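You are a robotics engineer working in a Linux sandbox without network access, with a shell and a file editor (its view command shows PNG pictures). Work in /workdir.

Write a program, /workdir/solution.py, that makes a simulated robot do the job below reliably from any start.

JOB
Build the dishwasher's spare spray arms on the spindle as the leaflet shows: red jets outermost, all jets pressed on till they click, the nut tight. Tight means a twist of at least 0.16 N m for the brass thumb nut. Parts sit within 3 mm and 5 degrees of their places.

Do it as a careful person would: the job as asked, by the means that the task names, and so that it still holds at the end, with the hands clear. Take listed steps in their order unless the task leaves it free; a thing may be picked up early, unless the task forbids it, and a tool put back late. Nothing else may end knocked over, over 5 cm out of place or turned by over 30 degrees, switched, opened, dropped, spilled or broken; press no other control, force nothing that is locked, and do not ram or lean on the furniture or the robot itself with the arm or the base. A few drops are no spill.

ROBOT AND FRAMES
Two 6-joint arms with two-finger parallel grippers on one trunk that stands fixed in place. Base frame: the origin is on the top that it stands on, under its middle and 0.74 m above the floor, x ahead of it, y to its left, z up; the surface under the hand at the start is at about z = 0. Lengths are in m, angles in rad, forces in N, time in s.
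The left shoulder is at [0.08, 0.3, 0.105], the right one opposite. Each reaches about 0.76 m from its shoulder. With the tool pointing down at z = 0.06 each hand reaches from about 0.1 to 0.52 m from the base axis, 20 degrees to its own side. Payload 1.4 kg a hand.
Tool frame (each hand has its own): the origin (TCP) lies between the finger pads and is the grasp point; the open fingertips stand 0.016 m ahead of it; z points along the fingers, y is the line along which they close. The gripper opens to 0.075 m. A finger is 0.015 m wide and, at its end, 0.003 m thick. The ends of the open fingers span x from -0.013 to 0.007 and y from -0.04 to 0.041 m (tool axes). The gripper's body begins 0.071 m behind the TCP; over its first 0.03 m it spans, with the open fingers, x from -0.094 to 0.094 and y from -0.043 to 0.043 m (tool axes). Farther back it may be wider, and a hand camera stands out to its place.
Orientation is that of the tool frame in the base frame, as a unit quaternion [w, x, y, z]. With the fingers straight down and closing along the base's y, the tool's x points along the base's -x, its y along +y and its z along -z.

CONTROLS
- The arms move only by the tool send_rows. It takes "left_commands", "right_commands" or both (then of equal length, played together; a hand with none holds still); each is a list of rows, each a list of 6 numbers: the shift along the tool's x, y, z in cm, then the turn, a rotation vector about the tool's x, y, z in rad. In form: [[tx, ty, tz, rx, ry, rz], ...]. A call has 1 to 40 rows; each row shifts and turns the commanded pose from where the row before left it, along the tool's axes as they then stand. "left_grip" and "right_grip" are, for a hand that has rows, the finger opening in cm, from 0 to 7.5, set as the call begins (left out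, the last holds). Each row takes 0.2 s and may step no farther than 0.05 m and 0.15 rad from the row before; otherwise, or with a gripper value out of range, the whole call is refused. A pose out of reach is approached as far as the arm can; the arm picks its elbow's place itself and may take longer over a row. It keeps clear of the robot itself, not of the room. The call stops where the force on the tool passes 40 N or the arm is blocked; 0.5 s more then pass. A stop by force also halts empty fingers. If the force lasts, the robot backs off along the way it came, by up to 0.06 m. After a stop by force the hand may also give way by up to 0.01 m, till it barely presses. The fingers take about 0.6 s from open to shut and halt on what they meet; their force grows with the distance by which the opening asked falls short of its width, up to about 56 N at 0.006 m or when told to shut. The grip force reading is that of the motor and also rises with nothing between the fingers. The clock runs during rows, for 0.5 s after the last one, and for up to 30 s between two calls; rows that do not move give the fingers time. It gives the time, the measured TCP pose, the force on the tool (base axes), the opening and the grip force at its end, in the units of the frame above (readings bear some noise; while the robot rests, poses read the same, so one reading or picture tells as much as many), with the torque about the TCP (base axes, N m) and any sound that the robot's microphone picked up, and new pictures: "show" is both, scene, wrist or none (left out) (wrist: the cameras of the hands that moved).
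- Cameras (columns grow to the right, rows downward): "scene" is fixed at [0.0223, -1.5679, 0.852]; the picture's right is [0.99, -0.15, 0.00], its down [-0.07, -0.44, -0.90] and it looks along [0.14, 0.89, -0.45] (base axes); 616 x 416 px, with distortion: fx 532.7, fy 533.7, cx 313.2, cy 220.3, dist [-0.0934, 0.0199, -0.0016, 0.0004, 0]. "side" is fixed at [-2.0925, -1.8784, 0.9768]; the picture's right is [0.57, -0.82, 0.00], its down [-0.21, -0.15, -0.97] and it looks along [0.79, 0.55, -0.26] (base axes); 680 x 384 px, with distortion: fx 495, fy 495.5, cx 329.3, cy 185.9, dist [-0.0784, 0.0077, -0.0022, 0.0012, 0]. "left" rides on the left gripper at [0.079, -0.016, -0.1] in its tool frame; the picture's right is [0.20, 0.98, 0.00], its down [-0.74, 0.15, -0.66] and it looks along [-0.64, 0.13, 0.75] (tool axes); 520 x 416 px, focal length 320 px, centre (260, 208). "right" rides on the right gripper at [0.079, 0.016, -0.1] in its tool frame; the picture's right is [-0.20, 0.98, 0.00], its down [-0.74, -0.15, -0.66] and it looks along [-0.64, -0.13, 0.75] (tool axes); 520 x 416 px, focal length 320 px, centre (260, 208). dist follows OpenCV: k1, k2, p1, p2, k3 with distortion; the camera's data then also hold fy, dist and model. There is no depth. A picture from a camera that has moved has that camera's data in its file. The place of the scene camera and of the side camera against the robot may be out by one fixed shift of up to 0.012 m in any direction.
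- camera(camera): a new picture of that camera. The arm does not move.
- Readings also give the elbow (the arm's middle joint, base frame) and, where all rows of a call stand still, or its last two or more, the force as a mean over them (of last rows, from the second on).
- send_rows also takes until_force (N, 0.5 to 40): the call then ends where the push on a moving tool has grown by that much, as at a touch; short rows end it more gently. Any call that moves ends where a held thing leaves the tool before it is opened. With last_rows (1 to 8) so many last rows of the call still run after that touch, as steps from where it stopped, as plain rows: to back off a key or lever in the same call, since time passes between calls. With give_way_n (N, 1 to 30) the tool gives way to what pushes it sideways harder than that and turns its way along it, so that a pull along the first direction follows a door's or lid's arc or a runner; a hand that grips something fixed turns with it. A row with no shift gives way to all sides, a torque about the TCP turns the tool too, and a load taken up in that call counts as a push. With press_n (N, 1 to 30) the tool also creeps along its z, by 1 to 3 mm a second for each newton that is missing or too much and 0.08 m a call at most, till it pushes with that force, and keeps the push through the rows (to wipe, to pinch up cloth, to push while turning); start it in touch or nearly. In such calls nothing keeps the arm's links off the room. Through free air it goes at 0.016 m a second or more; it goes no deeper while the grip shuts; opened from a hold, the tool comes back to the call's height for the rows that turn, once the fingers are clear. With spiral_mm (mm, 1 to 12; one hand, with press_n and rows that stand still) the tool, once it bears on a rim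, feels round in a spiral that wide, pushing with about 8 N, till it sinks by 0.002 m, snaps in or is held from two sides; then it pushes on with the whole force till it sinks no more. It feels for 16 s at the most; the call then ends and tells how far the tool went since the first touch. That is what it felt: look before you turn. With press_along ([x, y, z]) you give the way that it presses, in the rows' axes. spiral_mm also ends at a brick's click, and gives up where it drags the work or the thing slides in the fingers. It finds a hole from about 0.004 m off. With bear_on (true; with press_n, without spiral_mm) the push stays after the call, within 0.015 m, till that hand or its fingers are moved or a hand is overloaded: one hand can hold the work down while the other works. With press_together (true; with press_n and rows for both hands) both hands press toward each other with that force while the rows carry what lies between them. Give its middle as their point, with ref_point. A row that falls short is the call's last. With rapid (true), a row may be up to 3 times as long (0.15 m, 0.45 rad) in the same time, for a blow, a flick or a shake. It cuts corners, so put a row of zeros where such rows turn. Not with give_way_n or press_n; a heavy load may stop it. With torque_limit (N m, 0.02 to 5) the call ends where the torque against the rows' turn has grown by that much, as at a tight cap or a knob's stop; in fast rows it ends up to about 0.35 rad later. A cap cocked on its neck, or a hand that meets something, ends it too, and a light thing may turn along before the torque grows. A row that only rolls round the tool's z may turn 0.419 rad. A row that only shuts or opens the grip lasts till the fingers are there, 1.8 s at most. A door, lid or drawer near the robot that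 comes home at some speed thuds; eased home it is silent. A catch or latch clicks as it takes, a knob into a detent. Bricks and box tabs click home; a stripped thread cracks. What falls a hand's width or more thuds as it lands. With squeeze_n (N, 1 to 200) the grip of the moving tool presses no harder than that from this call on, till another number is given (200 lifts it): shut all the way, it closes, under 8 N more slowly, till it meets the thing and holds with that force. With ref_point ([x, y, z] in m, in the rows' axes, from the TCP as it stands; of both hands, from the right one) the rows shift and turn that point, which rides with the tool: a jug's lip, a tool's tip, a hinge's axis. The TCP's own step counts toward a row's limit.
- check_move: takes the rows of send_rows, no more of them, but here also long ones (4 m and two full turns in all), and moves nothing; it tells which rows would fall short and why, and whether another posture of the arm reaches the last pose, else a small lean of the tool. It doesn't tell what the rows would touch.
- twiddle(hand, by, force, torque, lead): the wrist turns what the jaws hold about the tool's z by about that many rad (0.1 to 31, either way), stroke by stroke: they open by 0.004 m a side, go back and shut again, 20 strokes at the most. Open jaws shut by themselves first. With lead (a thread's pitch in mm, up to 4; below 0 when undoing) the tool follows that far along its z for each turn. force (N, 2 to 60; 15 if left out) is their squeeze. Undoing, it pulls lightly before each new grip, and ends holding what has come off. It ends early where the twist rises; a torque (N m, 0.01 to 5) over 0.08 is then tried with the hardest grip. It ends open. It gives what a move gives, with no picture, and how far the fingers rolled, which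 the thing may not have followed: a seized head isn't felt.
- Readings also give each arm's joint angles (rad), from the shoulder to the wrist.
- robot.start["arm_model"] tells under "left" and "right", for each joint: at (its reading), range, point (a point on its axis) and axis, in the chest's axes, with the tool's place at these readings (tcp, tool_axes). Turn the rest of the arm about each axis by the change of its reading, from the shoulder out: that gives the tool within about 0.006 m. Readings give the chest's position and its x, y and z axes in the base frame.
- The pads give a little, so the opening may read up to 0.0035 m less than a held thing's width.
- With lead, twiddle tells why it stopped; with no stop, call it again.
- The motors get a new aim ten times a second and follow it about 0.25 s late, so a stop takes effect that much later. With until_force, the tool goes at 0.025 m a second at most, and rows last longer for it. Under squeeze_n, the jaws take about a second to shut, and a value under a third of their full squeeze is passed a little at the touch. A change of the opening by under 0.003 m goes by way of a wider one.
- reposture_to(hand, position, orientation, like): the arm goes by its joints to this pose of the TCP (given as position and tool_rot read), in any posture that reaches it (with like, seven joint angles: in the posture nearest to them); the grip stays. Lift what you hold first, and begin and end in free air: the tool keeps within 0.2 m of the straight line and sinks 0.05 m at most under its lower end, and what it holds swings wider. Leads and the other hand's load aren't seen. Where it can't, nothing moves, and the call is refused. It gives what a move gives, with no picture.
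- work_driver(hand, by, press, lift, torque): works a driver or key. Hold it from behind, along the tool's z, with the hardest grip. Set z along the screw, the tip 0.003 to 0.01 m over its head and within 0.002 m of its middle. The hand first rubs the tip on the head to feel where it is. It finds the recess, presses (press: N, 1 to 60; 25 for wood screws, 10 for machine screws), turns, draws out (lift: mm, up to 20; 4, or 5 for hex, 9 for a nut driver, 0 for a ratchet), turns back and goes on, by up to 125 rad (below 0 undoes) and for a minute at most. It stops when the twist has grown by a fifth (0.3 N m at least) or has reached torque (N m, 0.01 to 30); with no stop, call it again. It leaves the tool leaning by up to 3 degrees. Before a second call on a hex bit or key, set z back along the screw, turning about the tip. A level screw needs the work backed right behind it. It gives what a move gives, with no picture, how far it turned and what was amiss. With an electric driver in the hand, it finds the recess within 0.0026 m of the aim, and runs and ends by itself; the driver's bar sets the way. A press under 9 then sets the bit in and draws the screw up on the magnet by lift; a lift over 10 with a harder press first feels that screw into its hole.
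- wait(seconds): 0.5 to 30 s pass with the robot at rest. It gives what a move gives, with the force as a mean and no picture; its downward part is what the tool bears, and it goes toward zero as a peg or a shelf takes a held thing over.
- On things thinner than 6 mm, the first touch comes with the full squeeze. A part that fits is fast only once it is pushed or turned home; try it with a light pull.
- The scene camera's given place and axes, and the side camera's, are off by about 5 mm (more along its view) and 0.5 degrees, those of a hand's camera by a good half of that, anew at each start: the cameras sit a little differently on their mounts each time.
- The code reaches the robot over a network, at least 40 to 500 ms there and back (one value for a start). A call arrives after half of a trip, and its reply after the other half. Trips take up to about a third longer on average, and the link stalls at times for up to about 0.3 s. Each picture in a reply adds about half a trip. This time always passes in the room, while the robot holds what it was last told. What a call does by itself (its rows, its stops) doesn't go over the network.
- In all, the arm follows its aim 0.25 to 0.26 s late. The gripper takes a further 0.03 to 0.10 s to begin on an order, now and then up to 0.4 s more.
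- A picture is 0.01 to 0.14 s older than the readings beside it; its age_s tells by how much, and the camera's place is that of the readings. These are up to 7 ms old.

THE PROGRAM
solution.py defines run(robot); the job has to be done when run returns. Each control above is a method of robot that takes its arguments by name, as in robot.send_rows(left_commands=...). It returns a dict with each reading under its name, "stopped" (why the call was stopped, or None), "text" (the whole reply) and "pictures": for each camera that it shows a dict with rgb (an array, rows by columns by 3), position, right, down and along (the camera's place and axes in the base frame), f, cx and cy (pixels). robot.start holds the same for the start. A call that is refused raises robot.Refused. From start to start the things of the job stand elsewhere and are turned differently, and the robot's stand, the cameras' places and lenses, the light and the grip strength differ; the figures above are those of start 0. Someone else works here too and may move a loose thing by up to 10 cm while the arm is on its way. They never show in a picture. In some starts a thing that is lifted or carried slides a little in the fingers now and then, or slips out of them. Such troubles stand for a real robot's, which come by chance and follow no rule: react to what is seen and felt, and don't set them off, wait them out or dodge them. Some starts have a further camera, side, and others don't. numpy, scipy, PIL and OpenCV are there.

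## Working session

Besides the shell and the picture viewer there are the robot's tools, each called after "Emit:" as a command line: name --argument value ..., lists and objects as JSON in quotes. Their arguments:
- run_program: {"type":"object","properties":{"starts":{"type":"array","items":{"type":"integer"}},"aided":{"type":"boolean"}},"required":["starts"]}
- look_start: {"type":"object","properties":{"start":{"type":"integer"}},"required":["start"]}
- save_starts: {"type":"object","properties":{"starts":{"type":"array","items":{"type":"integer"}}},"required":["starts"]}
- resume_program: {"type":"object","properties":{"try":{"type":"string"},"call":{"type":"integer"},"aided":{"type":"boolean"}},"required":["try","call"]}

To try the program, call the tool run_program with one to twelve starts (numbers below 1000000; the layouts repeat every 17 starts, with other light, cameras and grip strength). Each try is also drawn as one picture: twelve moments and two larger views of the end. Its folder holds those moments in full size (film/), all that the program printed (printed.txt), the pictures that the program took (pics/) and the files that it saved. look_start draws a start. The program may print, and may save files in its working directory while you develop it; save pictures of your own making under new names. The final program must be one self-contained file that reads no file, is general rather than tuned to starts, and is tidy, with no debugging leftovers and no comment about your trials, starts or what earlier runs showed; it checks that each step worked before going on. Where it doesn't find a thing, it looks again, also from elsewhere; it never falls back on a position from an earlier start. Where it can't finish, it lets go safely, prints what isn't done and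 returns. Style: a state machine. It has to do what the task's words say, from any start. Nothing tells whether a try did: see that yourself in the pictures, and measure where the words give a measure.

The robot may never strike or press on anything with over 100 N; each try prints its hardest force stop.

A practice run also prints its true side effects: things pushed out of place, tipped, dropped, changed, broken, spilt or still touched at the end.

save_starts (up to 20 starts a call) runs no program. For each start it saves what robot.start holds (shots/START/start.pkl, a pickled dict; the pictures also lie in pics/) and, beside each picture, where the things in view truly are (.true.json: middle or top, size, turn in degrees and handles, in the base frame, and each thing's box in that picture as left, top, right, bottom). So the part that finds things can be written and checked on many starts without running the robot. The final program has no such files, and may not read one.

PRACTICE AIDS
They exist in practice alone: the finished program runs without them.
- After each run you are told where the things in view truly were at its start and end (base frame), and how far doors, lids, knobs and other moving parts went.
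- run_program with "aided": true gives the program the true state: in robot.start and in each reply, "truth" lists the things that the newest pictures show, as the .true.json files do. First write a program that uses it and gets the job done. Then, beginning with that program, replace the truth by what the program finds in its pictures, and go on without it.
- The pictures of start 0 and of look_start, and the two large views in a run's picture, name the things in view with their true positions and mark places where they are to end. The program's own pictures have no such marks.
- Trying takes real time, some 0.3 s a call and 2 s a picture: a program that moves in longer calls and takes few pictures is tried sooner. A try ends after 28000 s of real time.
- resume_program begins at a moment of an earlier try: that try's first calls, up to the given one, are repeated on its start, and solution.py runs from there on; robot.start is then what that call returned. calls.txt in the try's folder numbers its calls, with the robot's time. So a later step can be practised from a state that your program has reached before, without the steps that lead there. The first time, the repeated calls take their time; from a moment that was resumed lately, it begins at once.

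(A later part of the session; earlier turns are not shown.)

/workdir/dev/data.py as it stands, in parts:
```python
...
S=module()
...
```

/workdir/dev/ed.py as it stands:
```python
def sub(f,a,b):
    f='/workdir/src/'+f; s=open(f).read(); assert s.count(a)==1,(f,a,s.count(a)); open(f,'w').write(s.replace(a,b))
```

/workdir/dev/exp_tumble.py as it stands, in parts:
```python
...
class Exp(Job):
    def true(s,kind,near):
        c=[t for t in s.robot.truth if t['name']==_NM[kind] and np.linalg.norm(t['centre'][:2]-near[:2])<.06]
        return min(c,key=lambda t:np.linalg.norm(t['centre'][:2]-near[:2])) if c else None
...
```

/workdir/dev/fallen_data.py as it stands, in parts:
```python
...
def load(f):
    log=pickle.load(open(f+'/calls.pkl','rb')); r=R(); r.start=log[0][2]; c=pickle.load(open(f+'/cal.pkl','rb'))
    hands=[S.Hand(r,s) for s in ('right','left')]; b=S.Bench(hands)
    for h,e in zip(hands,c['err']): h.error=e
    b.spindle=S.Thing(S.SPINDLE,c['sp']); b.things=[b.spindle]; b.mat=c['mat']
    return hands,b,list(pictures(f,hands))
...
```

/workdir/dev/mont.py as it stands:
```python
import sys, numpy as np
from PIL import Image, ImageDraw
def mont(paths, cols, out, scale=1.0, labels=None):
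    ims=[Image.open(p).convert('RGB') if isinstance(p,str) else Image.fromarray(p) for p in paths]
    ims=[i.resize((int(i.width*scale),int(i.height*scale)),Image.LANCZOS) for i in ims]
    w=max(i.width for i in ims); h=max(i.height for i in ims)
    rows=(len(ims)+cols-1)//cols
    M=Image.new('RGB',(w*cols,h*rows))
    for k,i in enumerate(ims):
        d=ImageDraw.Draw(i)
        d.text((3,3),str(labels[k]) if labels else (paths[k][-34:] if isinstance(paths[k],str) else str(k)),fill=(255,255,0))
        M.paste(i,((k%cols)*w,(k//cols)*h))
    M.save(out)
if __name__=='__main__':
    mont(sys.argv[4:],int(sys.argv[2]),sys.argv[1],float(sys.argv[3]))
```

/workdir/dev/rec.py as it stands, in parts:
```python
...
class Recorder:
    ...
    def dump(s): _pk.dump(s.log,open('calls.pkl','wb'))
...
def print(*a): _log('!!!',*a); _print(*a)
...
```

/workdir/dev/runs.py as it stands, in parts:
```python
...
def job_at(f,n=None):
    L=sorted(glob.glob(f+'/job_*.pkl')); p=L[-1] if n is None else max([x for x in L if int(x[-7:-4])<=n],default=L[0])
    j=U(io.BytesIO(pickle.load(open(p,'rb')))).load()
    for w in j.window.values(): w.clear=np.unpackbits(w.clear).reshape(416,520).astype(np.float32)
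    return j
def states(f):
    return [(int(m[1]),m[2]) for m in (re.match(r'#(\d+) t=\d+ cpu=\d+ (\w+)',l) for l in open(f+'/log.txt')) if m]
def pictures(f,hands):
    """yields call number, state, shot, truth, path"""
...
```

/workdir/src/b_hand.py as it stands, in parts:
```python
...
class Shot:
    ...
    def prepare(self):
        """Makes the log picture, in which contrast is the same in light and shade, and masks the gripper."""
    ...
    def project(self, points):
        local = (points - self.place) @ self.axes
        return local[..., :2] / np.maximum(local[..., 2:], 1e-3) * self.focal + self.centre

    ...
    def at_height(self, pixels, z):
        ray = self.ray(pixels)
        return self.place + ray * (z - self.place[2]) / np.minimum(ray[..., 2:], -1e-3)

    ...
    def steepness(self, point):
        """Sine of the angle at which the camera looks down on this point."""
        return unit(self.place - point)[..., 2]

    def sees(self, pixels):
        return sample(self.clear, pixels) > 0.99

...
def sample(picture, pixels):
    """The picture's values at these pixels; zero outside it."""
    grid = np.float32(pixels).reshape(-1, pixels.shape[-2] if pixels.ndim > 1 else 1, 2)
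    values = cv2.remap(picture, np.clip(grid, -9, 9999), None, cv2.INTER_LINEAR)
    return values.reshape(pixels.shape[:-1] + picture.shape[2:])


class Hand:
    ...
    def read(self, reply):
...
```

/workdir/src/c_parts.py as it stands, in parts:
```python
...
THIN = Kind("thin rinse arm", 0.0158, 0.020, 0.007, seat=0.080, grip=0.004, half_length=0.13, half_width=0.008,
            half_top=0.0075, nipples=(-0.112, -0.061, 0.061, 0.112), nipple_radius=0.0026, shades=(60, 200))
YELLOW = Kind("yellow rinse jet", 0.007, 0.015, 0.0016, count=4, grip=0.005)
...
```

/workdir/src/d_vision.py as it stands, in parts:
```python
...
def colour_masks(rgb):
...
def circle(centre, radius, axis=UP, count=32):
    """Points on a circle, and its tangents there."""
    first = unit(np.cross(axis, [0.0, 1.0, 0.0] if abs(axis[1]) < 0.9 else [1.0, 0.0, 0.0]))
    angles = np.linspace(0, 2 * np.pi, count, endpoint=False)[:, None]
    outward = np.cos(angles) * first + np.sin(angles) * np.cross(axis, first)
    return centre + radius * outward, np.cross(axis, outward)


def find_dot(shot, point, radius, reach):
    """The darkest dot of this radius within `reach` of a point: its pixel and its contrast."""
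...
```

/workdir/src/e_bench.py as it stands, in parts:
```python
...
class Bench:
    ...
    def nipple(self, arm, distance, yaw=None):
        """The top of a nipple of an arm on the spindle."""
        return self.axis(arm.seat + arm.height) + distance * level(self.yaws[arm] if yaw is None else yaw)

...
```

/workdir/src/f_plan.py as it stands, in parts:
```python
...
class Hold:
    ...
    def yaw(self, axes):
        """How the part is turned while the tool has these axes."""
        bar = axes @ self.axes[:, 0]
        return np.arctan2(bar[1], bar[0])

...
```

```bash
cd /workdir; cat dev/rec.py; cat dev/runs.py
```

```text
# ======================= DEV ONLY =======================
import pickle as _pk, time as _tm, functools as _ft, traceback as _tb
np.set_printoptions(precision=1,suppress=True,linewidth=200)
_NM={RING:'slide ring',WIDE:'wide wash arm',BUSH:'spacer bush',THIN:'thin rinse arm',NUT:'brass thumb nut',BLUE:'wash jet',RED:'drive jet',YELLOW:'rinse jet'}
_LOG=open('log.txt','w')
def _log(*a): _LOG.write(' '.join(map(str,a))+'\n'); _LOG.flush()
class Recorder:
    def __init__(s,r): s._r=r; s.start=r.start; s.Refused=r.Refused; s.log=[('start',{},s.strip(r.start))]; s.n=0; s.last=r.start; s.truth=[]; s.clock=0
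    def strip(s,d): return {k:({c:{a:b for a,b in p.items() if a!='rgb'} for c,p in v.items()} if k=='pictures' else v) for k,v in d.items() if k!='text' or d.get('stopped') or d.get('heard')}
    def __getattr__(s,name):
        def call(**kw):
            s.n+=1
            try: d=getattr(s._r,name)(**kw)
            except s.Refused as e: s.log.append((name,None,str(e))); raise
            s.log.append((name,{k:(len(v) if k.endswith('commands') else v) for k,v in kw.items()},s.strip(d))); s.last=d; s.clock=d.get('clock',s.clock)
            if d.get('pictures'): s.truth=d.get('truth',[])
            if d.get('heard') or d.get('stopped'): _log('      #%d'%s.n,'HEARD',d.get('heard'),'STOP',d.get('stopped'))
            return d
        return call
    def dump(s): _pk.dump(s.log,open('calls.pkl','wb'))
def _near(rob,kind,centre):
    c=[t for t in rob.truth if t['name']==_NM[kind.fallen or kind]]
    if not c: return ''
    t=min(c,key=lambda t:np.linalg.norm(t['centre']-centre)); return 'true-believed %s tilt %s yaw %s'%(1000*(np.array(t['centre'])-centre),t['tilt'],t['yaw'])
def _wrap(cls,name,after):
    f=getattr(cls,name)
    @_ft.wraps(f)
    def g(self,*a,**k):
        r=f(self,*a,**k); after(self,r,*a,**k); return r
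    setattr(cls,name,g)
def _state(name):
    f=getattr(Job,name)
    @_ft.wraps(f)
    def g(self):
        _log('#%d t=%.0f cpu=%.0f'%(self.robot.n,self.robot.clock,_tm.process_time()),name.upper()); 
        if name=='choose' and self.hold is None:
            rb=self.robot; self.robot=None
            for h in self.hands: h.robot=None
            try: _pk.dump(_plain(self),open('job_%03d.pkl'%rb.n,'wb'))
            finally:
                self.robot=rb
                for h in self.hands: h.robot=rb
        r=f(self); p=self.plan
        if name=='choose' and r==self.fetch: _log('   plan',p.thing.kind.name,p.hand.side,'cost %.1f tilt %.2f open %.0f'%(p.cost,p.hold.tilt,p.opening*1e3),'at',p.thing.top*1e3,'yaw %.0f'%np.degrees(p.pick_yaw),'->',p.goal.foot*1e3,'aside'*p.goal.aside)
        if name=='choose' and r==self.turn_arm: _log('   turn',self.turning[0].name,'%.1f'%np.degrees(self.turning[1]))
        if name=='fetch': _log('   ',_near(self.robot,p.thing.kind,p.thing.top-p.thing.kind.height/2*UP))
        return r
    setattr(Job,name,g)
import io as _io
_KINDS={k.name:k for k in PARTS+(SPINDLE,*ON_SIDE.values(),*UPTURNED.values())}
class _P(_pk.Pickler):
    def persistent_id(s,o):
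        if isinstance(o,Kind): return ('kind',o.name)
        if isinstance(o,type) and o.__name__ in globals() and globals()[o.__name__] is o and o.__module__==Job.__module__: return ('class',o.__name__)
    def reducer_override(s,o):
        if type(o).__module__==Job.__module__ and not isinstance(o,(type,Kind)) and hasattr(o,'__dict__') and not callable(o):
            import copyreg; return copyreg._reconstructor,(type(o),object,None),dict(o.__dict__)
        return NotImplemented
class _U(_pk.Unpickler):
    def persistent_load(s,p): return _KINDS[p[1]] if p[0]=='kind' else globals()[p[1]]
def _plain(job):
    j=copy(job); j.window={h:replace(w,rgb=None,tones=None,clear=np.packbits(w.clear>.5)) for h,w in job.window.items()}; b=_io.BytesIO(); _P(b).dump(j); return b.getvalue()
def _restore(path):
    j=_U(_io.BytesIO(_pk.load(open(path,'rb')))).load()
    for w in j.window.values(): w.clear=np.unpackbits(w.clear).reshape(416,520).astype(np.float32)
    return j
for _n in [n for n in 'survey search choose fetch grasp carry find_spot put_down thread check_stack press leave_jet turn_arm start_nut unblock reach_nut tighten inspect recover give_up upend tumble nudge'.split() if hasattr(Job,n)]: _state(_n)
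_wrap(Hand,'settle',lambda h,r,p,*a,**k:_log('      settle #%d z %.0f miss'%(h.robot.n,p[2]*1e3),r*1e3,'sag',(h.sag*1e3).round()))
def _mh(j,r,shot,loose):
    p,R=j.hand.pose(shot.joints); h=j.hold; _log('      held #%d'%j.robot.n,'shift',None if r is None else r@R*1e3,'foot',h.foot*1e3,'w %.1f'%(j.hand.opening*1e3),_near(j.robot,h.kind,p+R@(h.foot+h.kind.height/2*h.axes[:,2])))
_wrap(Job,'measure_hold',_mh)
def _lk(j,shot,*a):
    b=j.bench; sp=[s for s in b.spindle.sightings if s.joints is shot.joints]
    _log('      look #%d'%j.robot.n,'spindle',[(1e3*(s.at_height(b.spindle.top[2]+s.lift)-b.spindle.top)[:2],round(s.quality,2)) for s in sp],'arms',[(a.name[:4],round(float(np.degrees(b.yaws[a])),1),[(t['yaw'],t['tilt']) for t in j.robot.truth if t['name']==a.name]) for a in b.arms_seen],'new',[(t.kind.name,t.top*1e3) for t in b.things if len(t.sightings)==1 and t.seen_in(shot.joints)])
_wrap(Job,'look',_lk)
_wrap(Job,'regrip_nut',lambda j,r:_log('      regrip #%d z %.1f'%(j.robot.n,j.nut[2]*1e3),r*1e3,'twist before',j.robot.log[-2][2].get(j.hand.side+'_wrist_torque'),'w',j.robot.log[-2][2].get(j.hand.side+'_width')))
_wrap(Job,'held_foot',lambda j,r:j.hold.kind is NUT and _log('      nutfoot #%d'%j.robot.n,(r-j.plan.goal.foot)*1e3))
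_LINKS={}; _GL=[]
_wrap(Hand,'shot',lambda h,r:_LINKS.__setitem__(h.robot.n,r.joints))
_g=Hand.glide
def _glide(h,path,calming=0,opening=None):
    before=h.joints; _g(h,path,calming,opening); _GL.append((h.robot.n,h.side,len(path),calming,before,h.aim,h.sag,h.joints,h.opening))
Hand.glide=_glide
def _sg(j,r,shot):
    g=j.plan.goal; o=''
    if r is None: return
    if g.nipple:
        a,d=g.nipple; T=[t for t in j.robot.truth if t['name']==a.name]; m=j.bench.nipple(a,d)-NIPPLE*UP
        if T: o='true-goal %s'%(1e3*(min((np.array(T[0]['centre'][:2]+[r[2]*0+a.seat+a.height-NIPPLE])+s*d*level(np.radians(T[0]['yaw'])) for s in(1,-1)),key=lambda p:np.linalg.norm(p-r))-r))
    else: m=j.bench.axis(j.hold.kind.seat)
    _log('      goal shift',(r-m)*1e3,o)
_wrap(Job,'sight_goal',_sg)
_print=print
def print(*a): _log('!!!',*a); _print(*a)
RESUME=None
def run(robot):
    robot=Recorder(robot)
    try:
        if RESUME:
            job=_restore(RESUME); job.robot=robot; robot.n=int(RESUME.split('_')[-1][:-4])
            for h in job.hands: h.robot=robot
            job.survey=job.choose
        else: job=Job(robot)
        job.run(); _print('clock',robot.clock,'cpu %.0f'%_tm.process_time(),'calls',robot.n)
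    except Exception: _log(_tb.format_exc()); raise
    finally: robot.dump(); _pk.dump(_LINKS,open('links.pkl','wb')); _pk.dump(_GL,open('glides.pkl','wb'))
"""helpers to read a dev run: shots with truth, saved jobs"""
import sys; sys.path.insert(0,'dev')
from data import *
import json,io,re
KN={'slide ring':S.RING,'wide wash arm':S.WIDE,'spacer bush':S.BUSH,'thin rinse arm':S.THIN,'brass thumb nut':S.NUT,'wash jet':S.BLUE,'drive jet':S.RED,'rinse jet':S.YELLOW}
_K={k.name:k for k in S.PARTS+(S.SPINDLE,*S.ON_SIDE.values(),*S.UPTURNED.values())}
class U(pickle.Unpickler):
    def persistent_load(s,p): return _K[p[1]] if p[0]=='kind' else getattr(S,p[1],S.Job)
def job_at(f,n=None):
    L=sorted(glob.glob(f+'/job_*.pkl')); p=L[-1] if n is None else max([x for x in L if int(x[-7:-4])<=n],default=L[0])
    j=U(io.BytesIO(pickle.load(open(p,'rb')))).load()
    for w in j.window.values(): w.clear=np.unpackbits(w.clear).reshape(416,520).astype(np.float32)
    return j
def states(f):
    return [(int(m[1]),m[2]) for m in (re.match(r'#(\d+) t=\d+ cpu=\d+ (\w+)',l) for l in open(f+'/log.txt')) if m]
def pictures(f,hands):
    """yields call number, state, shot, truth, path"""
    log=pickle.load(open(f+'/calls.pkl','rb')); st=states(f); H={h.side:h for h in hands}
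    P=sorted((p for p in glob.glob(f+'/pics/*.png') if '/000_' not in p),key=lambda p:int(os.path.basename(p).split('_')[0])); i=0
    links=pickle.load(open(f+'/links.pkl','rb')) if os.path.exists(f+'/links.pkl') else {}
    W={}
    for n,(name,kw,d) in enumerate(log):
        if isinstance(d,dict): W.update({k:v for k,v in d.items() if k.endswith('_width')})
        if n==0 or not isinstance(d,dict): continue
        for side,pic in (d.get('pictures') or {}).items():
            p=P[i]; i+=1; assert side in p,(p,n)
            h=H[side]; ax=h.picture_axes(pic)@h.mount[1].T; seed=np.array(d[side+'_joint angles'])[h.chain.used] if side+'_joint angles' in d else h.joints
            q=h.chain.inverse(pic['position']-ax@h.mount[0],ax,seed)[0]; h.joints=q
            s=S.Shot(h,cv2.imread(p)[...,::-1].copy(),links.get(n,q+h.bending(q)),W[side+'_width'],pic['f'],np.array([259.5,207.5])).locate(); s.q=q
            yield n,([x for k,x in st if k<n] or [''])[-1],s,d.get('truth',[]),p
```

```bash
cd /workdir; cat > dev/ev_yaw.py <<'E'
import sys,glob,re,pickle,numpy as np
def fine(truth,arm):
    A=[t for t in truth if t['name']==('wide wash arm' if arm=='wide' else 'thin rinse arm')]
    if not A: return None
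    c=np.array(A[0]['centre']); z=0.064 if arm=='wide' else 0.101
    P=np.array([t['centre'] for t in truth if 'jet' in t['name'] and abs(t['centre'][2]-z)<0.002 and np.linalg.norm(np.array(t['centre'][:2])-c[:2])<0.14])
    if len(P)<2: return None
    P=P[:,:2]-P[:,:2].mean(0)
    if np.abs(P).max()<0.07: return None
    v=np.linalg.svd(P)[2][0]; return np.degrees(np.arctan2(v[1],v[0]))
w=lambda a:(a+90)%180-90
allE={'thin':[],'wide':[]}
for f in sorted(glob.glob('runs/03[4-9]_*')+glob.glob('runs/040_*')):
    try: log=pickle.load(open(f+'/calls.pkl','rb')); L=open(f+'/log.txt').read()
    except: continue
    if not any(isinstance(d,dict) and d.get('truth') for _,_,d in log[1:]): continue
    E={'thin':[],'wide':[]}
    for m in re.finditer(r'look #(\d+) .* arms (\[.*\]) new',L):
        n=int(m[1])
        if n>=len(log): continue
        for a,y,_ in eval(m[2]):
            t=fine(log[n][2].get('truth',[]),a)
            if t is not None: E[a].append((w(y-t),w(t-(90 if a=='wide' else 0))))
    s=f[5:]
    for a in E:
        if E[a]:
            e=np.array(E[a]); allE[a].append((e[:,0].mean(),e[:,0].std(),e[-1,0],e[-1,1])); s+=' | %s n %2d bias %5.2f sd %4.2f last err %5.2f true %5.2f'%(a,len(e),*allE[a][-1])
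    print(s)
for a in allE:
    e=np.array(allE[a]); print(a,'rms',np.sqrt((e**2).mean(0)).round(2),'max',abs(e).max(0).round(2))
E
python3 dev/ev_yaw.py; grep -n "def plan_turn" -A32 src/f_plan.py
```

```text
034_start33
034_start51
034_start55
034_start59
035_start1 | thin n  8 bias  0.04 sd 0.39 last err  0.40 true  0.00 | wide n 29 bias -0.01 sd 0.33 last err -0.19 true -0.91
035_start20 | thin n 11 bias  0.07 sd 0.29 last err  0.40 true -0.50 | wide n 30 bias  0.13 sd 0.60 last err  0.03 true -0.63
035_start26 | thin n 11 bias  0.08 sd 0.29 last err  0.50 true  0.00 | wide n 24 bias  0.16 sd 0.46 last err -0.36 true  1.26
035_start41
035_start47 | thin n  7 bias  0.13 sd 0.24 last err  0.30 true -0.50 | wide n 24 bias -0.14 sd 0.56 last err -0.57 true  1.27
035_start5 | thin n  7 bias -0.29 sd 0.27 last err -0.40 true  1.00 | wide n 30 bias -0.38 sd 0.61 last err -0.35 true  0.35
036_start41 | thin n  7 bias -0.15 sd 0.70 last err -0.21 true  0.61 | wide n 32 bias -0.09 sd 0.60 last err  0.18 true  0.72
036_start54 | thin n 19 bias  0.19 sd 0.29 last err  0.50 true -1.30 | wide n 59 bias  0.05 sd 0.39 last err  0.71 true  3.09
036_start64 | thin n  5 bias  0.44 sd 0.25 last err  0.90 true  0.00 | wide n 19 bias -0.04 sd 0.42 last err -0.46 true  0.26
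036_start65 | thin n  6 bias  0.16 sd 0.34 last err  0.10 true  0.30 | wide n 20 bias  0.17 sd 0.50 last err -0.51 true  0.41
036_start66 | thin n 10 bias  0.23 sd 0.34 last err  0.40 true -1.30 | wide n 27 bias  0.28 sd 1.23 last err  0.30 true  0.00
036_start67 | thin n  5 bias  0.20 sd 0.47 last err  0.30 true -1.00 | wide n 29 bias  0.03 sd 0.78 last err  0.20 true  0.50
036_start68 | thin n 13 bias  0.23 sd 0.27 last err  0.11 true -1.61 | wide n 28 bias -0.26 sd 0.70 last err -0.45 true  0.35
036_start70 | thin n  8 bias  0.22 sd 0.57 last err  0.91 true -0.61 | wide n 25 bias  0.20 sd 0.73 last err  0.01 true -0.81
036_start71 | thin n  7 bias  0.43 sd 0.55 last err  1.20 true -1.00 | wide n 19 bias  0.08 sd 0.45 last err  0.81 true -0.81
036_start72 | thin n  5 bias -0.21 sd 0.25 last err -0.29 true -0.61 | wide n 24 bias -0.00 sd 0.47 last err -0.14 true  1.24
036_start77 | thin n  6 bias  0.22 sd 1.00 last err  0.50 true  0.00 | wide n 25 bias  0.05 sd 0.48 last err -0.24 true  0.54
036_start79 | thin n  6 bias  0.23 sd 0.47 last err -0.10 true -0.20 | wide n 20 bias  0.52 sd 0.38 last err  1.00 true  0.00
037_start80 | thin n  9 bias  0.32 sd 0.58 last err -0.20 true  0.30 | wide n 18 bias  0.03 sd 0.39 last err  0.55 true  0.45
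037_start81 | thin n  5 bias  0.32 sd 0.12 last err  0.40 true  0.00 | wide n 18 bias -0.11 sd 0.48 last err -0.05 true  0.45
037_start82 | thin n  5 bias -0.53 sd 0.34 last err -0.50 true  1.00 | wide n 21 bias -0.35 sd 0.72 last err -0.80 true  0.00
037_start83 | thin n  4 bias -0.11 sd 0.65 last err -0.80 true  0.50 | wide n 17 bias  0.25 sd 0.61 last err  0.50 true  0.00
037_start84 | thin n  7 bias -0.01 sd 0.27 last err  0.10 true  0.30 | wide n 34 bias -0.07 sd 0.72 last err  0.62 true  0.28
037_start85 | thin n  6 bias  0.45 sd 0.41 last err  1.00 true -1.00 | wide n 20 bias  0.09 sd 0.64 last err  0.32 true  0.68
037_start86 | thin n  6 bias  0.28 sd 0.37 last err -0.01 true  0.61 | wide n 20 bias  0.10 sd 0.49 last err  0.86 true -0.76
037_start87 | thin n 11 bias  0.28 sd 0.71 last err -0.70 true  0.70 | wide n 23 bias  0.18 sd 0.55 last err  0.26 true -1.26
037_start88 | thin n  7 bias  0.43 sd 0.27 last err  0.80 true  0.00 | wide n 23 bias  0.16 sd 0.48 last err  0.69 true -1.09
037_start89 | thin n  7 bias  0.23 sd 0.33 last err -0.20 true  0.00 | wide n 28 bias -0.09 sd 0.56 last err  0.00 true  0.00
037_start90 | thin n  5 bias -0.29 sd 0.34 last err  0.10 true  1.00 | wide n 22 bias -0.20 sd 0.53 last err  0.00 true  0.00
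037_start91 | thin n  5 bias  0.57 sd 0.43 last err  1.10 true  0.00 | wide n 23 bias  0.07 sd 0.63 last err  0.80 true  0.00
039_start112
040_start103 | thin n  5 bias  0.42 sd 0.43 last err -0.31 true  0.61 | wide n 22 bias  0.06 sd 0.33 last err -0.39 true -0.41
040_start108 | thin n  7 bias  0.47 sd 0.41 last err  0.30 true  0.00 | wide n 20 bias  0.26 sd 0.30 last err  0.25 true -0.35
040_start110 | thin n  8 bias  0.47 sd 0.57 last err  0.40 true  0.00 | wide n 21 bias  0.14 sd 0.32 last err  0.10 true -0.50
040_start112 | thin n  6 bias  0.30 sd 0.15 last err  0.10 true  0.00 | wide n 24 bias -0.12 sd 0.52 last err  0.28 true -0.28
040_start41 | thin n 10 bias  0.08 sd 0.41 last err  0.10 true -0.20 | wide n 25 bias  0.07 sd 0.41 last err  0.05 true -0.35
040_start47 | thin n  9 bias  0.11 sd 0.39 last err -0.10 true  0.20 | wide n 22 bias -0.37 sd 0.50 last err -0.43 true  0.63
040_start65 | thin n 10 bias -0.16 sd 0.79 last err -0.20 true  0.00 | wide n 24 bias -0.07 sd 0.52 last err -0.05 true  0.55
040_start80 | thin n  5 bias  0.13 sd 0.37 last err -0.12 true -0.98 | wide n 15 bias  0.04 sd 0.38 last err -0.40 true  0.00
040_start85 | thin n 11 bias -0.09 sd 0.73 last err  0.00 true  0.00 | wide n 27 bias -0.27 sd 0.64 last err -0.05 true  0.45
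040_start90 | thin n  8 bias -0.16 sd 0.43 last err -0.59 true  0.39 | wide n 38 bias -0.29 sd 0.49 last err  0.05 true  0.55
thin rms [0.29 0.46 0.51 0.65] max [0.57 1.   1.2  1.61]
wide rms [0.19 0.56 0.45 0.79] max [0.52 1.23 1.   3.09]
417:def plan_turn(bench, arm, angle):
418-    """A hand and a hold for turning an arm on the spindle between loosely closed fingers."""
419-    places = (np.array(arm.nipples[1:]) + arm.nipples[:-1]) / 2
420-    holds = [Hold.planned(arm, tilt, skew, outward=outward)
421-             for tilt in TILTS for skew in (0.0, np.pi) for outward in places if outward]
422-    yaws = bench.yaws[arm] + np.linspace(0, angle, 5)
423-    options = []
424-    for hand in bench.hands:
425-        costs = with_crowding(*postures(hand, holds, bench.axis(arm.seat), yaws, 0.03),
426-                              Body(hand, 2 * arm.half_width + ROOMY), Obstacles(bench, hand, arm))
427-        options += [(row.max() + hold.tilt_cost, hand, hold) for row, hold in zip(costs, holds)]
428-    cost, hand, hold = min(options, key=lambda option: option[0])
429-    return (hand, hold) if cost < np.inf else None
430-
431-
432-def plan_unblocking(bench, thing):
433-    """Turns of the arms on the spindle that let a hand get at a thing, or None."""
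434-    angles = np.radians([0, 20, -20, 40, -40, 65, -65, 90])
435-    picks = [Picks(bench, hand, thing) for hand in bench.hands]
436-    best, least = None, np.inf
437-    for turns in sorted(product(angles, repeat=len(bench.yaws)), key=lambda t: np.abs(t).sum() + np.count_nonzero(t))[1:]:
438-        effort = 2 * (np.abs(turns).sum() + np.count_nonzero(turns))
439-        if effort > least:
440-            break
441-        yaws = {arm: yaw + turn for (arm, yaw), turn in zip(bench.yaws.items(), turns)}
442-        cost = effort + min(option[0] for ways in picks for option in ways.options(yaws))
443-        if cost < least:
444-            best, least = yaws, cost
445-    return best
446-
447-
448-def plan_view(bench, window, points, weights, seed):
449-    """Of many random postures, the clear one whose picture should show the most of these points."""
```

```bash
cd /workdir; ls start0 start0/pics; ls shots | head -30; ls shots/0 shots/0/pics 2>/dev/null; python3 -c "
import json;d=json.load(open('shots/0/pics/000_right.true.json'));print(json.dumps(d)[:1500])"
```

```text
start0:
pics

start0/pics:
000_left.json
000_left.png
000_right.json
000_right.png
000_scene.json
000_scene.png
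000_side.json
000_side.png
0
1
10
11
12
13
14
15
16
2
3
4
5
6
7
8
9
shots/0:
pics
start.pkl

shots/0/pics:
000_left.json
000_left.png
000_left.true.json
000_right.json
000_right.png
000_right.true.json
000_scene.json
000_scene.png
000_scene.true.json
000_side.json
000_side.png
000_side.true.json
{"time_s": 0.0, "things": [{"name": "slide ring", "centre": [0.399, 0.206, 0.008], "size": [0.034, 0.034, 0.009], "yaw": -128.0, "tilt": 0, "foot_top_z": [0.003, 0.012]}, {"name": "wide wash arm", "centre": [0.215, 0.001, 0.016], "size": [0.304, 0.044, 0.026], "yaw": 159.0, "tilt": 0, "foot_top_z": [0.003, 0.029]}, {"name": "spacer bush", "centre": [0.489, -0.436, 0.008], "size": [0.026, 0.026, 0.016], "yaw": 86.0, "tilt": 0, "foot_top_z": [0.0, 0.016], "box": [104, 199, 139, 232]}, {"name": "thin rinse arm", "centre": [0.17, -0.227, 0.013], "size": [0.264, 0.032, 0.02], "yaw": -94.0, "tilt": 0, "foot_top_z": [0.003, 0.023]}, {"name": "brass thumb nut", "centre": [0.356, -0.238, 0.011], "size": [0.032, 0.032, 0.015], "yaw": 13.0, "tilt": 0, "foot_top_z": [0.003, 0.018], "box": [314, 0, 362, 14]}, {"name": "wash jet", "centre": [0.301, 0.184, 0.011], "size": [0.018, 0.018, 0.015], "yaw": 164.0, "tilt": 0, "foot_top_z": [0.003, 0.018]}, {"name": "wash jet", "centre": [0.439, 0.008, 0.011], "size": [0.018, 0.018, 0.015], "yaw": -169.0, "tilt": 0, "foot_top_z": [0.003, 0.018]}, {"name": "wash jet", "centre": [0.426, -0.176, 0.011], "size": [0.018, 0.018, 0.015], "yaw": 172.0, "tilt": 0, "foot_top_z": [0.003, 0.018], "box": [422, 61, 460, 95]}, {"name": "drive jet", "centre": [0.472, 0.143, 0.011], "size": [0.018, 0.018, 0.015], "yaw": 143.0, "tilt": 0, "foot_top_z": [0.003, 0.018]}, {"name": "drive jet", "centre": [0.421, -0.125, 0.011], "size": [0.018, 0.018, 0.015], "yaw": -151
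```

View /workdir/runs/041_start119/film.png

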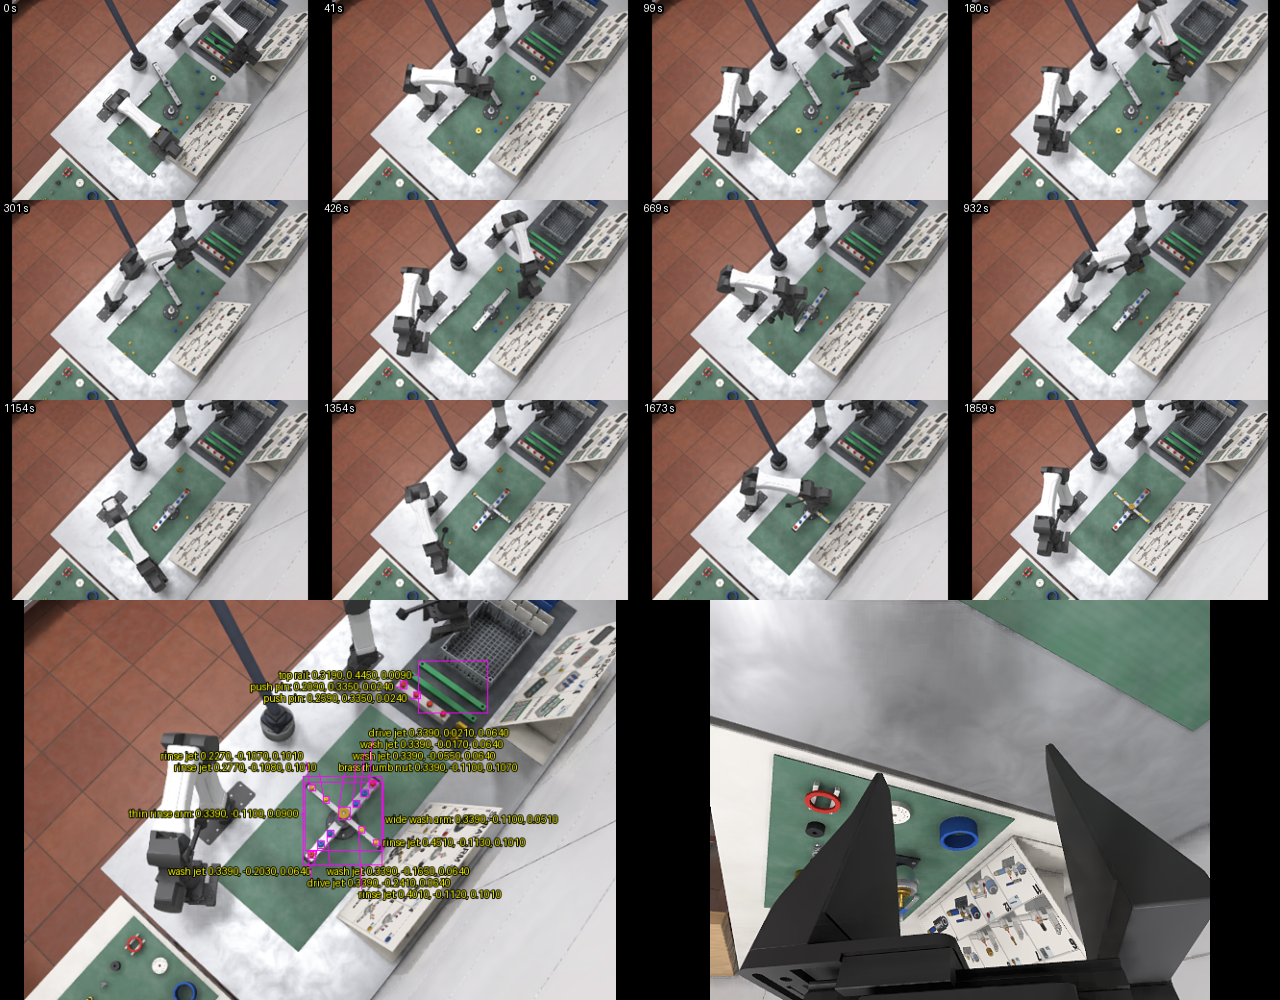

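```bash
cd /workdir; cat dev/data.py | head -30; cat > dev/ev_yaw2.py <<'E'
import sys; sys.path.insert(0,'dev')
from runs import *
exec(open('dev/ev_yaw.py').read().split('w=lambda')[0])
w=lambda a:(a+90)%180-90
R=[]
for f in sorted(glob.glob('runs/040_*')+glob.glob('runs/037_*')):
    j=job_at(f); b=j.bench
    if len(b.jets)<10: continue
    L=open(f+'/log.txt').read()
    looks={int(m[1]):eval(m[2]) for m in re.finditer(r'look #(\d+) .* arms (\[.*\]) new',L)}
    n0=[k for k,x in states(f) if x=='START_NUT'][0]-40
    for n,st,shot,truth,p in pictures(f,j.hands):
        if n<n0 or n not in looks: continue
        shot.prepare()
        for a,y,_ in looks[n]:
            arm=S.WIDE if a=='wide' else S.THIN
            t=fine(truth,a)
            if t is None: continue
            D=[];P=[];C=[]
            for (o,d),kind in b.jets.items():
                if o is not arm: continue
                top=b.nipple(arm,d,np.radians(y))+(kind.height-S.NIPPLE)*S.UP
                px,c=S.find_dot(shot,top,kind.hole,0.004)
                if c>0.04 and shot.steepness(top)>0.35: D.append(d);P.append(shot.at_height(px,top[2])[:2]);C.append(c)
            if len(D)<2: continue
            D=np.array(D);P=np.array(P)
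            fit=np.polyfit(D,P,1); res=P-np.c_[D,np.ones(len(D))]@fit
            e=w(np.degrees(np.arctan2(fit[0,1],fit[0,0]))-t)
            R.append((a=='wide',len(D),np.ptp(D),e,w(y-t)))
            print(f[5:],n,st,shot.hand.side,a,len(D),'span %.3f scale %.3f res %.1f err %5.2f bar %5.2f'%(np.ptp(D),np.linalg.norm(fit[0]),1e3*abs(res).max(),e,w(y-t)))
R=np.array(R)
for lo,hi in ((0,0.1),(0.1,0.16),(0.16,0.3)):
    r=R[(R[:,2]>=lo)&(R[:,2]<hi)]; print(lo,hi,len(r),'dots',r[:,3].mean().round(2),r[:,3].std().round(2),'bar',r[:,4].mean().round(2),r[:,4].std().round(2))
E
python3 dev/ev_yaw2.py 2>&1 | tail -90
```

```text
import sys,glob,pickle,os,importlib.util
os.environ.setdefault('OMP_NUM_THREADS','1')
sys.path.insert(0,'dev')
import numpy as np,cv2
from mont import mont
np.set_printoptions(precision=2,suppress=True,linewidth=220)
def module():
    src=''.join(open(f).read() for f in sorted(glob.glob('src/*.py'))); name=f'/tmp/sol_{os.getpid()}.py'; open(name,'w').write(src)
    spec=importlib.util.spec_from_file_location('sol',name); m=importlib.util.module_from_spec(spec); sys.modules['sol']=m; spec.loader.exec_module(m); return m
S=module()
KIND={'slide ring':'ring','wide wash arm':'wide','spacer bush':'bush','thin rinse arm':'thin','brass thumb nut':'nut','wash jet':'blue','drive jet':'red','rinse jet':'yellow'}
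class Fake:
    class Refused(Exception): pass
    def __init__(s,st): s.start=st
def folder(n): return (glob.glob(f'runs/023_start{n}')+glob.glob(f'runs/024_start{n}'))[0]
def truth(n):
    log=pickle.load(open(folder(n%17)+'/calls.pkl','rb')); T={}
    for _,_,d in log:
        for t in d.get('truth',[]):
            k=[k for k in T if k[0]==t['name'] and np.hypot(k[1]-t['centre'][0],k[2]-t['centre'][1])<.012]
            if k: del T[k[0]]
            T[(t['name'],*t['centre'][:2])]=t
    T=list(T.values()); tag=[t for t in T if t['name']=='push pin']; y=tag[0]['centre'][1]-.385; X={'rack tag':.474,'top rail':.369,'spray face':.269,'shot glass rack':.369}; x=[t['centre'][0]-X[t['name']] for t in T if t['name'] in X][0]
    out=[(KIND[t['name']],np.array(t['centre'][:2]+[t['foot_top_z'][1]]),np.radians(t['yaw']),t['tilt']) for t in T if t['name'] in KIND]
    return out+[('spindle',np.array([.3887+x,-.0602+y,.009]),0,0)]
def load(n):
    f=folder(n); log=pickle.load(open(f+'/calls.pkl','rb')); sh=pickle.load(open(f+'/shots.pkl','rb')); fake=Fake(log[0][2])
    H={s:S.Hand(fake,s) for s in('right','left')}; P=sorted(p for p in glob.glob(f+'/pics/*.png') if '/000_' not in p); assert len(P)==len(sh)
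    shots=[]
    for p,(side,q,w,k,_) in zip(P,sh):
040_start110 521 CARRY right thin 2 span 0.122 scale 1.087 res 0.0 err  2.26 bar  1.39
040_start110 521 CARRY right wide 3 span 0.076 scale 0.996 res 0.1 err  0.41 bar  0.80
040_start110 580 CHECK_STACK right wide 3 span 0.076 scale 1.008 res 0.0 err  0.34 bar  0.70
040_start110 592 CHECK_STACK right thin 2 span 0.051 scale 0.984 res 0.0 err -0.03 bar  0.89
040_start110 592 CHECK_STACK right wide 3 span 0.076 scale 1.001 res 0.1 err  0.42 bar  0.20
040_start110 596 TURN_ARM right thin 2 span 0.051 scale 0.995 res 0.0 err  0.18 bar  0.19
040_start110 596 TURN_ARM right wide 5 span 0.262 scale 1.002 res 0.1 err  0.24 bar -0.10
040_start110 604 TURN_ARM right thin 4 span 0.224 scale 1.015 res 0.7 err  0.16 bar  0.40
040_start110 604 TURN_ARM right wide 5 span 0.262 scale 1.005 res 0.1 err  0.20 bar  0.10
040_start112 521 CARRY right thin 2 span 0.051 scale 0.872 res 0.0 err -2.88 bar  0.30
040_start112 552 CARRY right thin 3 span 0.173 scale 1.022 res 0.9 err -0.10 bar  0.30
040_start112 552 CARRY right wide 3 span 0.076 scale 1.000 res 0.1 err  0.02 bar -0.72
040_start112 611 CHECK_STACK right thin 3 span 0.173 scale 1.021 res 1.0 err -0.15 bar  0.60
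040_start112 611 CHECK_STACK right wide 3 span 0.076 scale 1.004 res 0.1 err  0.04 bar -0.92
040_start112 616 TURN_ARM right wide 3 span 0.076 scale 1.004 res 0.1 err -0.08 bar -0.12
040_start112 625 TURN_ARM right wide 3 span 0.076 scale 1.003 res 0.0 err  0.03 bar -0.42
040_start112 629 INSPECT right thin 4 span 0.224 scale 1.008 res 0.7 err  0.23 bar  0.10
040_start112 629 INSPECT right wide 3 span 0.076 scale 0.996 res 0.1 err  0.04 bar  0.28
040_start41 570 LEAVE_JET left thin 2 span 0.051 scale 0.842 res 0.0 err -3.92 bar  0.27
040_start41 585 CARRY left thin 2 span 0.051 scale 0.851 res 0.0 err  1.72 bar  0.27
040_start41 610 CARRY left wide 4 span 0.186 scale 1.004 res 0.1 err  0.38 bar -0.16
040_start41 667 CHECK_STACK left thin 2 span 0.051 scale 0.996 res 0.0 err  0.22 bar -0.50
040_start41 667 CHECK_STACK left wide 3 span 0.076 scale 1.004 res 0.1 err  0.11 bar -0.46
040_start41 679 CHECK_STACK left thin 2 span 0.051 scale 0.861 res 0.0 err -3.98 bar  1.00
040_start41 679 CHECK_STACK left wide 3 span 0.076 scale 0.998 res 0.0 err  0.12 bar  0.24
040_start41 684 TURN_ARM left thin 3 span 0.173 scale 1.018 res 0.7 err  0.01 bar  0.20
040_start41 684 TURN_ARM left wide 5 span 0.262 scale 1.003 res 0.2 err  0.19 bar  0.24
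040_start41 691 TURN_ARM left thin 4 span 0.224 scale 1.042 res 3.3 err  0.59 bar  0.20
040_start41 691 TURN_ARM left wide 5 span 0.262 scale 1.002 res 0.1 err  0.17 bar  0.14
040_start41 697 TURN_ARM right wide 3 span 0.076 scale 0.999 res 0.1 err  0.06 bar  0.04
040_start41 706 TURN_ARM right wide 4 span 0.186 scale 0.997 res 0.6 err -0.62 bar  0.15
040_start41 712 TURN_ARM left thin 2 span 0.051 scale 0.991 res 0.0 err  0.08 bar -0.40
040_start41 712 TURN_ARM left wide 5 span 0.262 scale 1.001 res 0.1 err  0.23 bar  0.25
040_start41 719 TURN_ARM left thin 3 span 0.224 scale 1.050 res 1.8 err  0.48 bar  0.10
040_start41 719 TURN_ARM left wide 5 span 0.262 scale 1.001 res 0.1 err  0.11 bar  0.05
040_start47 572 CHOOSE right thin 3 span 0.173 scale 1.013 res 0.7 err -0.31 bar -0.58
040_start47 572 CHOOSE right wide 4 span 0.186 scale 1.002 res 0.1 err -0.03 bar -1.13
040_start47 585 CARRY right thin 2 span 0.051 scale 0.891 res 0.0 err -1.81 bar -0.38
040_start47 611 CARRY left wide 6 span 0.262 scale 1.004 res 0.6 err  0.03 bar  0.47
040_start47 672 CHECK_STACK left thin 2 span 0.051 scale 0.976 res 0.0 err  0.06 bar  0.29
040_start47 679 TURN_ARM right thin 2 span 0.051 scale 0.995 res 0.0 err -0.01 bar  0.09
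040_start47 679 TURN_ARM right wide 5 span 0.262 scale 1.002 res 0.1 err -0.21 bar -0.23
040_start47 688 TURN_ARM right thin 2 span 0.051 scale 0.989 res 0.0 err  0.03 bar -0.10
040_start47 688 TURN_ARM right wide 5 span 0.262 scale 0.999 res 0.2 err -0.23 bar -0.43
040_start65 447 CARRY right thin 2 span 0.051 scale 1.004 res 0.0 err  3.89 bar  0.22
040_start65 472 CARRY right thin 3 span 0.173 scale 1.025 res 0.9 err -0.15 bar  0.60
040_start65 532 CHECK_STACK right thin 3 span 0.173 scale 1.020 res 1.0 err -0.44 bar -0.60
040_start65 532 CHECK_STACK right wide 3 span 0.076 scale 1.005 res 0.0 err -0.15 bar -0.69
040_start65 536 TURN_ARM right thin 3 span 0.173 scale 1.019 res 0.7 err  0.01 bar -0.30
040_start65 536 TURN_ARM right wide 5 span 0.262 scale 1.005 res 0.2 err  0.14 bar  0.11
040_start65 543 TURN_ARM right thin 4 span 0.224 scale 1.013 res 0.7 err  0.02 bar -0.10
040_start65 543 TURN_ARM right wide 5 span 0.262 scale 1.004 res 0.1 err -0.05 bar  0.01
040_start65 549 TURN_ARM left wide 3 span 0.076 scale 0.999 res 0.1 err  0.13 bar -0.59
040_start65 558 TURN_ARM left wide 4 span 0.186 scale 0.983 res 0.8 err -0.42 bar -0.81
040_start65 564 TURN_ARM right thin 3 span 0.173 scale 1.015 res 0.6 err -0.11 bar  0.20
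040_start65 564 TURN_ARM right wide 5 span 0.262 scale 1.003 res 0.1 err -0.40 bar -0.51
040_start65 573 TURN_ARM right thin 4 span 0.224 scale 1.016 res 0.7 err -0.04 bar -0.20
040_start65 573 TURN_ARM right wide 5 span 0.262 scale 1.004 res 0.1 err -0.03 bar -0.05
040_start80 481 LEAVE_JET left thin 2 span 0.051 scale 1.008 res 0.0 err -0.09 bar  0.70
040_start80 493 RECOVER left wide 3 span 0.186 scale 1.052 res 0.7 err  0.16 bar  0.30
040_start80 508 CARRY left wide 4 span 0.186 scale 0.999 res 0.1 err -0.39 bar -0.20
040_start80 575 INSPECT left wide 5 span 0.224 scale 1.003 res 0.1 err -0.05 bar -0.40
040_start85 535 CARRY right thin 3 span 0.173 scale 1.015 res 1.0 err -0.23 bar  0.00
040_start85 535 CARRY right wide 4 span 0.186 scale 1.003 res 0.1 err -0.18 bar  0.34
040_start85 598 CHECK_STACK right wide 4 span 0.186 scale 1.002 res 0.0 err  0.10 bar  0.34
040_start85 602 TURN_ARM right thin 3 span 0.173 scale 1.062 res 2.0 err -0.82 bar -0.10
040_start85 602 TURN_ARM right wide 5 span 0.262 scale 1.003 res 0.1 err  0.01 bar -0.16
040_start85 610 TURN_ARM right thin 4 span 0.224 scale 1.011 res 0.8 err  0.03 bar -0.20
040_start85 610 TURN_ARM right wide 5 span 0.262 scale 1.003 res 0.1 err -0.08 bar -0.06
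040_start85 616 TURN_ARM left wide 3 span 0.076 scale 1.005 res 0.1 err -0.02 bar -0.46
040_start85 625 TURN_ARM left wide 3 span 0.076 scale 1.006 res 0.1 err -0.05 bar -0.75
040_start85 631 TURN_ARM right thin 3 span 0.173 scale 0.916 res 2.3 err  0.26 bar -0.09
040_start85 631 TURN_ARM right wide 5 span 0.262 scale 1.002 res 0.0 err -0.13 bar -0.15
040_start85 638 TURN_ARM right thin 4 span 0.224 scale 1.013 res 0.9 err  0.08 bar  0.00
040_start85 638 TURN_ARM right wide 5 span 0.262 scale 1.004 res 0.1 err -0.01 bar -0.05
040_start90 598 LEAVE_JET right thin 2 span 0.051 scale 0.847 res 0.0 err  3.10 bar -0.77
040_start90 612 CARRY right thin 2 span 0.051 scale 1.062 res 0.0 err -2.56 bar  0.03
040_start90 622 LEAVE_JET right thin 2 span 0.051 scale 0.984 res 0.0 err -0.10 bar  0.30
040_start90 636 CARRY right thin 3 span 0.173 scale 1.018 res 0.9 err -0.43 bar -0.40
040_start90 699 CHECK_STACK right thin 3 span 0.173 scale 1.014 res 0.9 err -0.42 bar -0.20
040_start90 699 CHECK_STACK right wide 3 span 0.076 scale 0.997 res 0.1 err -0.35 bar -1.25
040_start90 705 TURN_ARM left wide 3 span 0.076 scale 0.996 res 0.1 err -0.14 bar -0.65
040_start90 714 TURN_ARM left wide 4 span 0.186 scale 0.999 res 0.2 err  0.13 bar -0.75
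040_start90 720 TURN_ARM right thin 4 span 0.224 scale 1.009 res 0.7 err -0.22 bar -0.30
040_start90 720 TURN_ARM right wide 5 span 0.262 scale 1.000 res 0.1 err -0.10 bar -0.05
040_start90 728 TURN_ARM right thin 4 span 0.224 scale 1.010 res 0.8 err -0.28 bar -0.59
040_start90 728 TURN_ARM right wide 5 span 0.262 scale 1.002 res 0.1 err  0.06 bar  0.05
0 0.1 72 dots -0.08 1.62 bar 0.07 0.56
0.1 0.16 3 dots 2.55 0.28 bar 0.96 0.42
0.16 0.3 108 dots 0.02 0.36 bar 0.06 0.4
```

```bash
cd /workdir; python3 - <<'E'
import sys; sys.path.insert(0,'dev')
from ed import sub
sub('c_parts.py','nipples=(-0.112, -0.061, 0.061, 0.112)','nipples=(-0.112, -0.062, 0.062, 0.112)')
E
cat > dev/ev_yaw2.py <<'E'
import sys; sys.path.insert(0,'dev')
from runs import *
exec(open('dev/ev_yaw.py').read().split('w=lambda')[0])
w=lambda a:(a+90)%180-90
R=[]
for f in sorted(glob.glob('runs/040_*')+glob.glob('runs/037_*')):
    j=job_at(f); b=j.bench
    if len(b.jets)<10: continue
    L=open(f+'/log.txt').read()
    looks={int(m[1]):eval(m[2]) for m in re.finditer(r'look #(\d+) .* arms (\[.*\]) new',L)}
    n0=[k for k,x in states(f) if x=='START_NUT'][0]
    for n,st,shot,truth,p in pictures(f,j.hands):
        if n<n0 or n not in looks: continue
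        shot.prepare()
        for a,y,_ in looks[n]:
            arm=S.WIDE if a=='wide' else S.THIN
            t=fine(truth,a)
            if t is None: continue
            rows=[]
            for (o,d),kind in b.jets.items():
                if o is not arm: continue
                if abs(abs(d)-.061)<1e-6: d=np.sign(d)*.062
                top=b.nipple(arm,d,np.radians(y))+(kind.height-S.NIPPLE)*S.UP
                if not shot.sees(shot.project(top)): continue
                for reach in (0.004,0.003,0.0025):
                    px,c=S.find_dot(shot,top,kind.hole,reach)
                    q=shot.at_height(px,top[2])
                    ring=S.colour_masks(S.sample(shot.rgb,shot.project(S.circle(q,0.5*kind.radius)[0])))[kind].mean()
                    rows.append((reach,d,*q[:2],c,float(shot.steepness(top)),ring,np.linalg.norm(q-top)))
            R.append((f[5:],n,st,a,t,y,np.array(rows).reshape(-1,8)))
pickle.dump(R,open('/tmp/yaw.pkl','wb'))
E
python3 dev/ev_yaw2.py; cat > /tmp/e.py <<'E'
import pickle,numpy as np
R=pickle.load(open('/tmp/yaw.pkl','rb')); w=lambda a:(a+90)%180-90
for reach in (0.004,0.003,0.0025):
  for steep,ring,need in ((.35,0,3),(.5,0,3),(.35,.8,3),(.35,.8,2)):
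    out={'wide':[],'thin':[]}; tot={'wide':0,'thin':0}
    for f,n,st,a,t,y,r in R:
        tot[a]+=1
        r=r[(r[:,0]==reach)&(r[:,4]>.04)&(r[:,5]>steep)&(r[:,6]>=ring)]
        if len(r)<need: continue
        D=r[:,1]-r[:,1].mean();P=r[:,2:4]-r[:,2:4].mean(0); v=D@P; v/=np.linalg.norm(v)
        res=np.linalg.norm(P-D[:,None]*v,axis=1).max()
        if res<0.001: out[a].append(w(np.degrees(np.arctan2(v[1],v[0]))-t))
    print(reach,steep,ring,need,[(a,len(e),tot[a],np.mean(e).round(2),np.std(e).round(2),np.abs(e).max().round(2)) for a,e in out.items()])
E
python3 /tmp/e.py
```

```text
0.004 0.35 0 3 [('wide', 77, 80, np.float64(0.09), np.float64(0.24), np.float64(0.63)), ('thin', 13, 81, np.float64(-0.15), np.float64(0.21), np.float64(0.46))]
0.004 0.5 0 3 [('wide', 64, 80, np.float64(0.06), np.float64(0.22), np.float64(0.63)), ('thin', 8, 81, np.float64(-0.13), np.float64(0.24), np.float64(0.46))]
0.004 0.35 0.8 3 [('wide', 72, 80, np.float64(0.09), np.float64(0.22), np.float64(0.63)), ('thin', 14, 81, np.float64(-0.11), np.float64(0.22), np.float64(0.46))]
0.004 0.35 0.8 2 [('wide', 77, 80, np.float64(0.1), np.float64(0.23), np.float64(0.63)), ('thin', 36, 81, np.float64(-0.02), np.float64(0.21), np.float64(0.55))]
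0.003 0.35 0 3 [('wide', 77, 80, np.float64(0.09), np.float64(0.24), np.float64(0.63)), ('thin', 17, 81, np.float64(-0.13), np.float64(0.2), np.float64(0.46))]
0.003 0.5 0 3 [('wide', 64, 80, np.float64(0.06), np.float64(0.22), np.float64(0.63)), ('thin', 8, 81, np.float64(-0.13), np.float64(0.24), np.float64(0.46))]
0.003 0.35 0.8 3 [('wide', 72, 80, np.float64(0.09), np.float64(0.22), np.float64(0.63)), ('thin', 17, 81, np.float64(-0.09), np.float64(0.21), np.float64(0.46))]
0.003 0.35 0.8 2 [('wide', 77, 80, np.float64(0.1), np.float64(0.23), np.float64(0.63)), ('thin', 35, 81, np.float64(-0.02), np.float64(0.21), np.float64(0.55))]
0.0025 0.35 0 3 [('wide', 77, 80, np.float64(0.09), np.float64(0.24), np.float64(0.63)), ('thin', 17, 81, np.float64(-0.13), np.float64(0.2), np.float64(0.46))]
0.0025 0.5 0 3 [('wide', 64, 80, np.float64(0.06), np.float64(0.22), np.float64(0.63)), ('thin', 8, 81, np.float64(-0.13), np.float64(0.24), np.float64(0.46))]
0.0025 0.35 0.8 3 [('wide', 72, 80, np.float64(0.09), np.float64(0.22), np.float64(0.63)), ('thin', 17, 81, np.float64(-0.09), np.float64(0.21), np.float64(0.46))]
0.0025 0.35 0.8 2 [('wide', 77, 80, np.float64(0.1), np.float64(0.23), np.float64(0.63)), ('thin', 36, 81, np.float64(-0.03), np.float64(0.21), np.float64(0.55))]
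```

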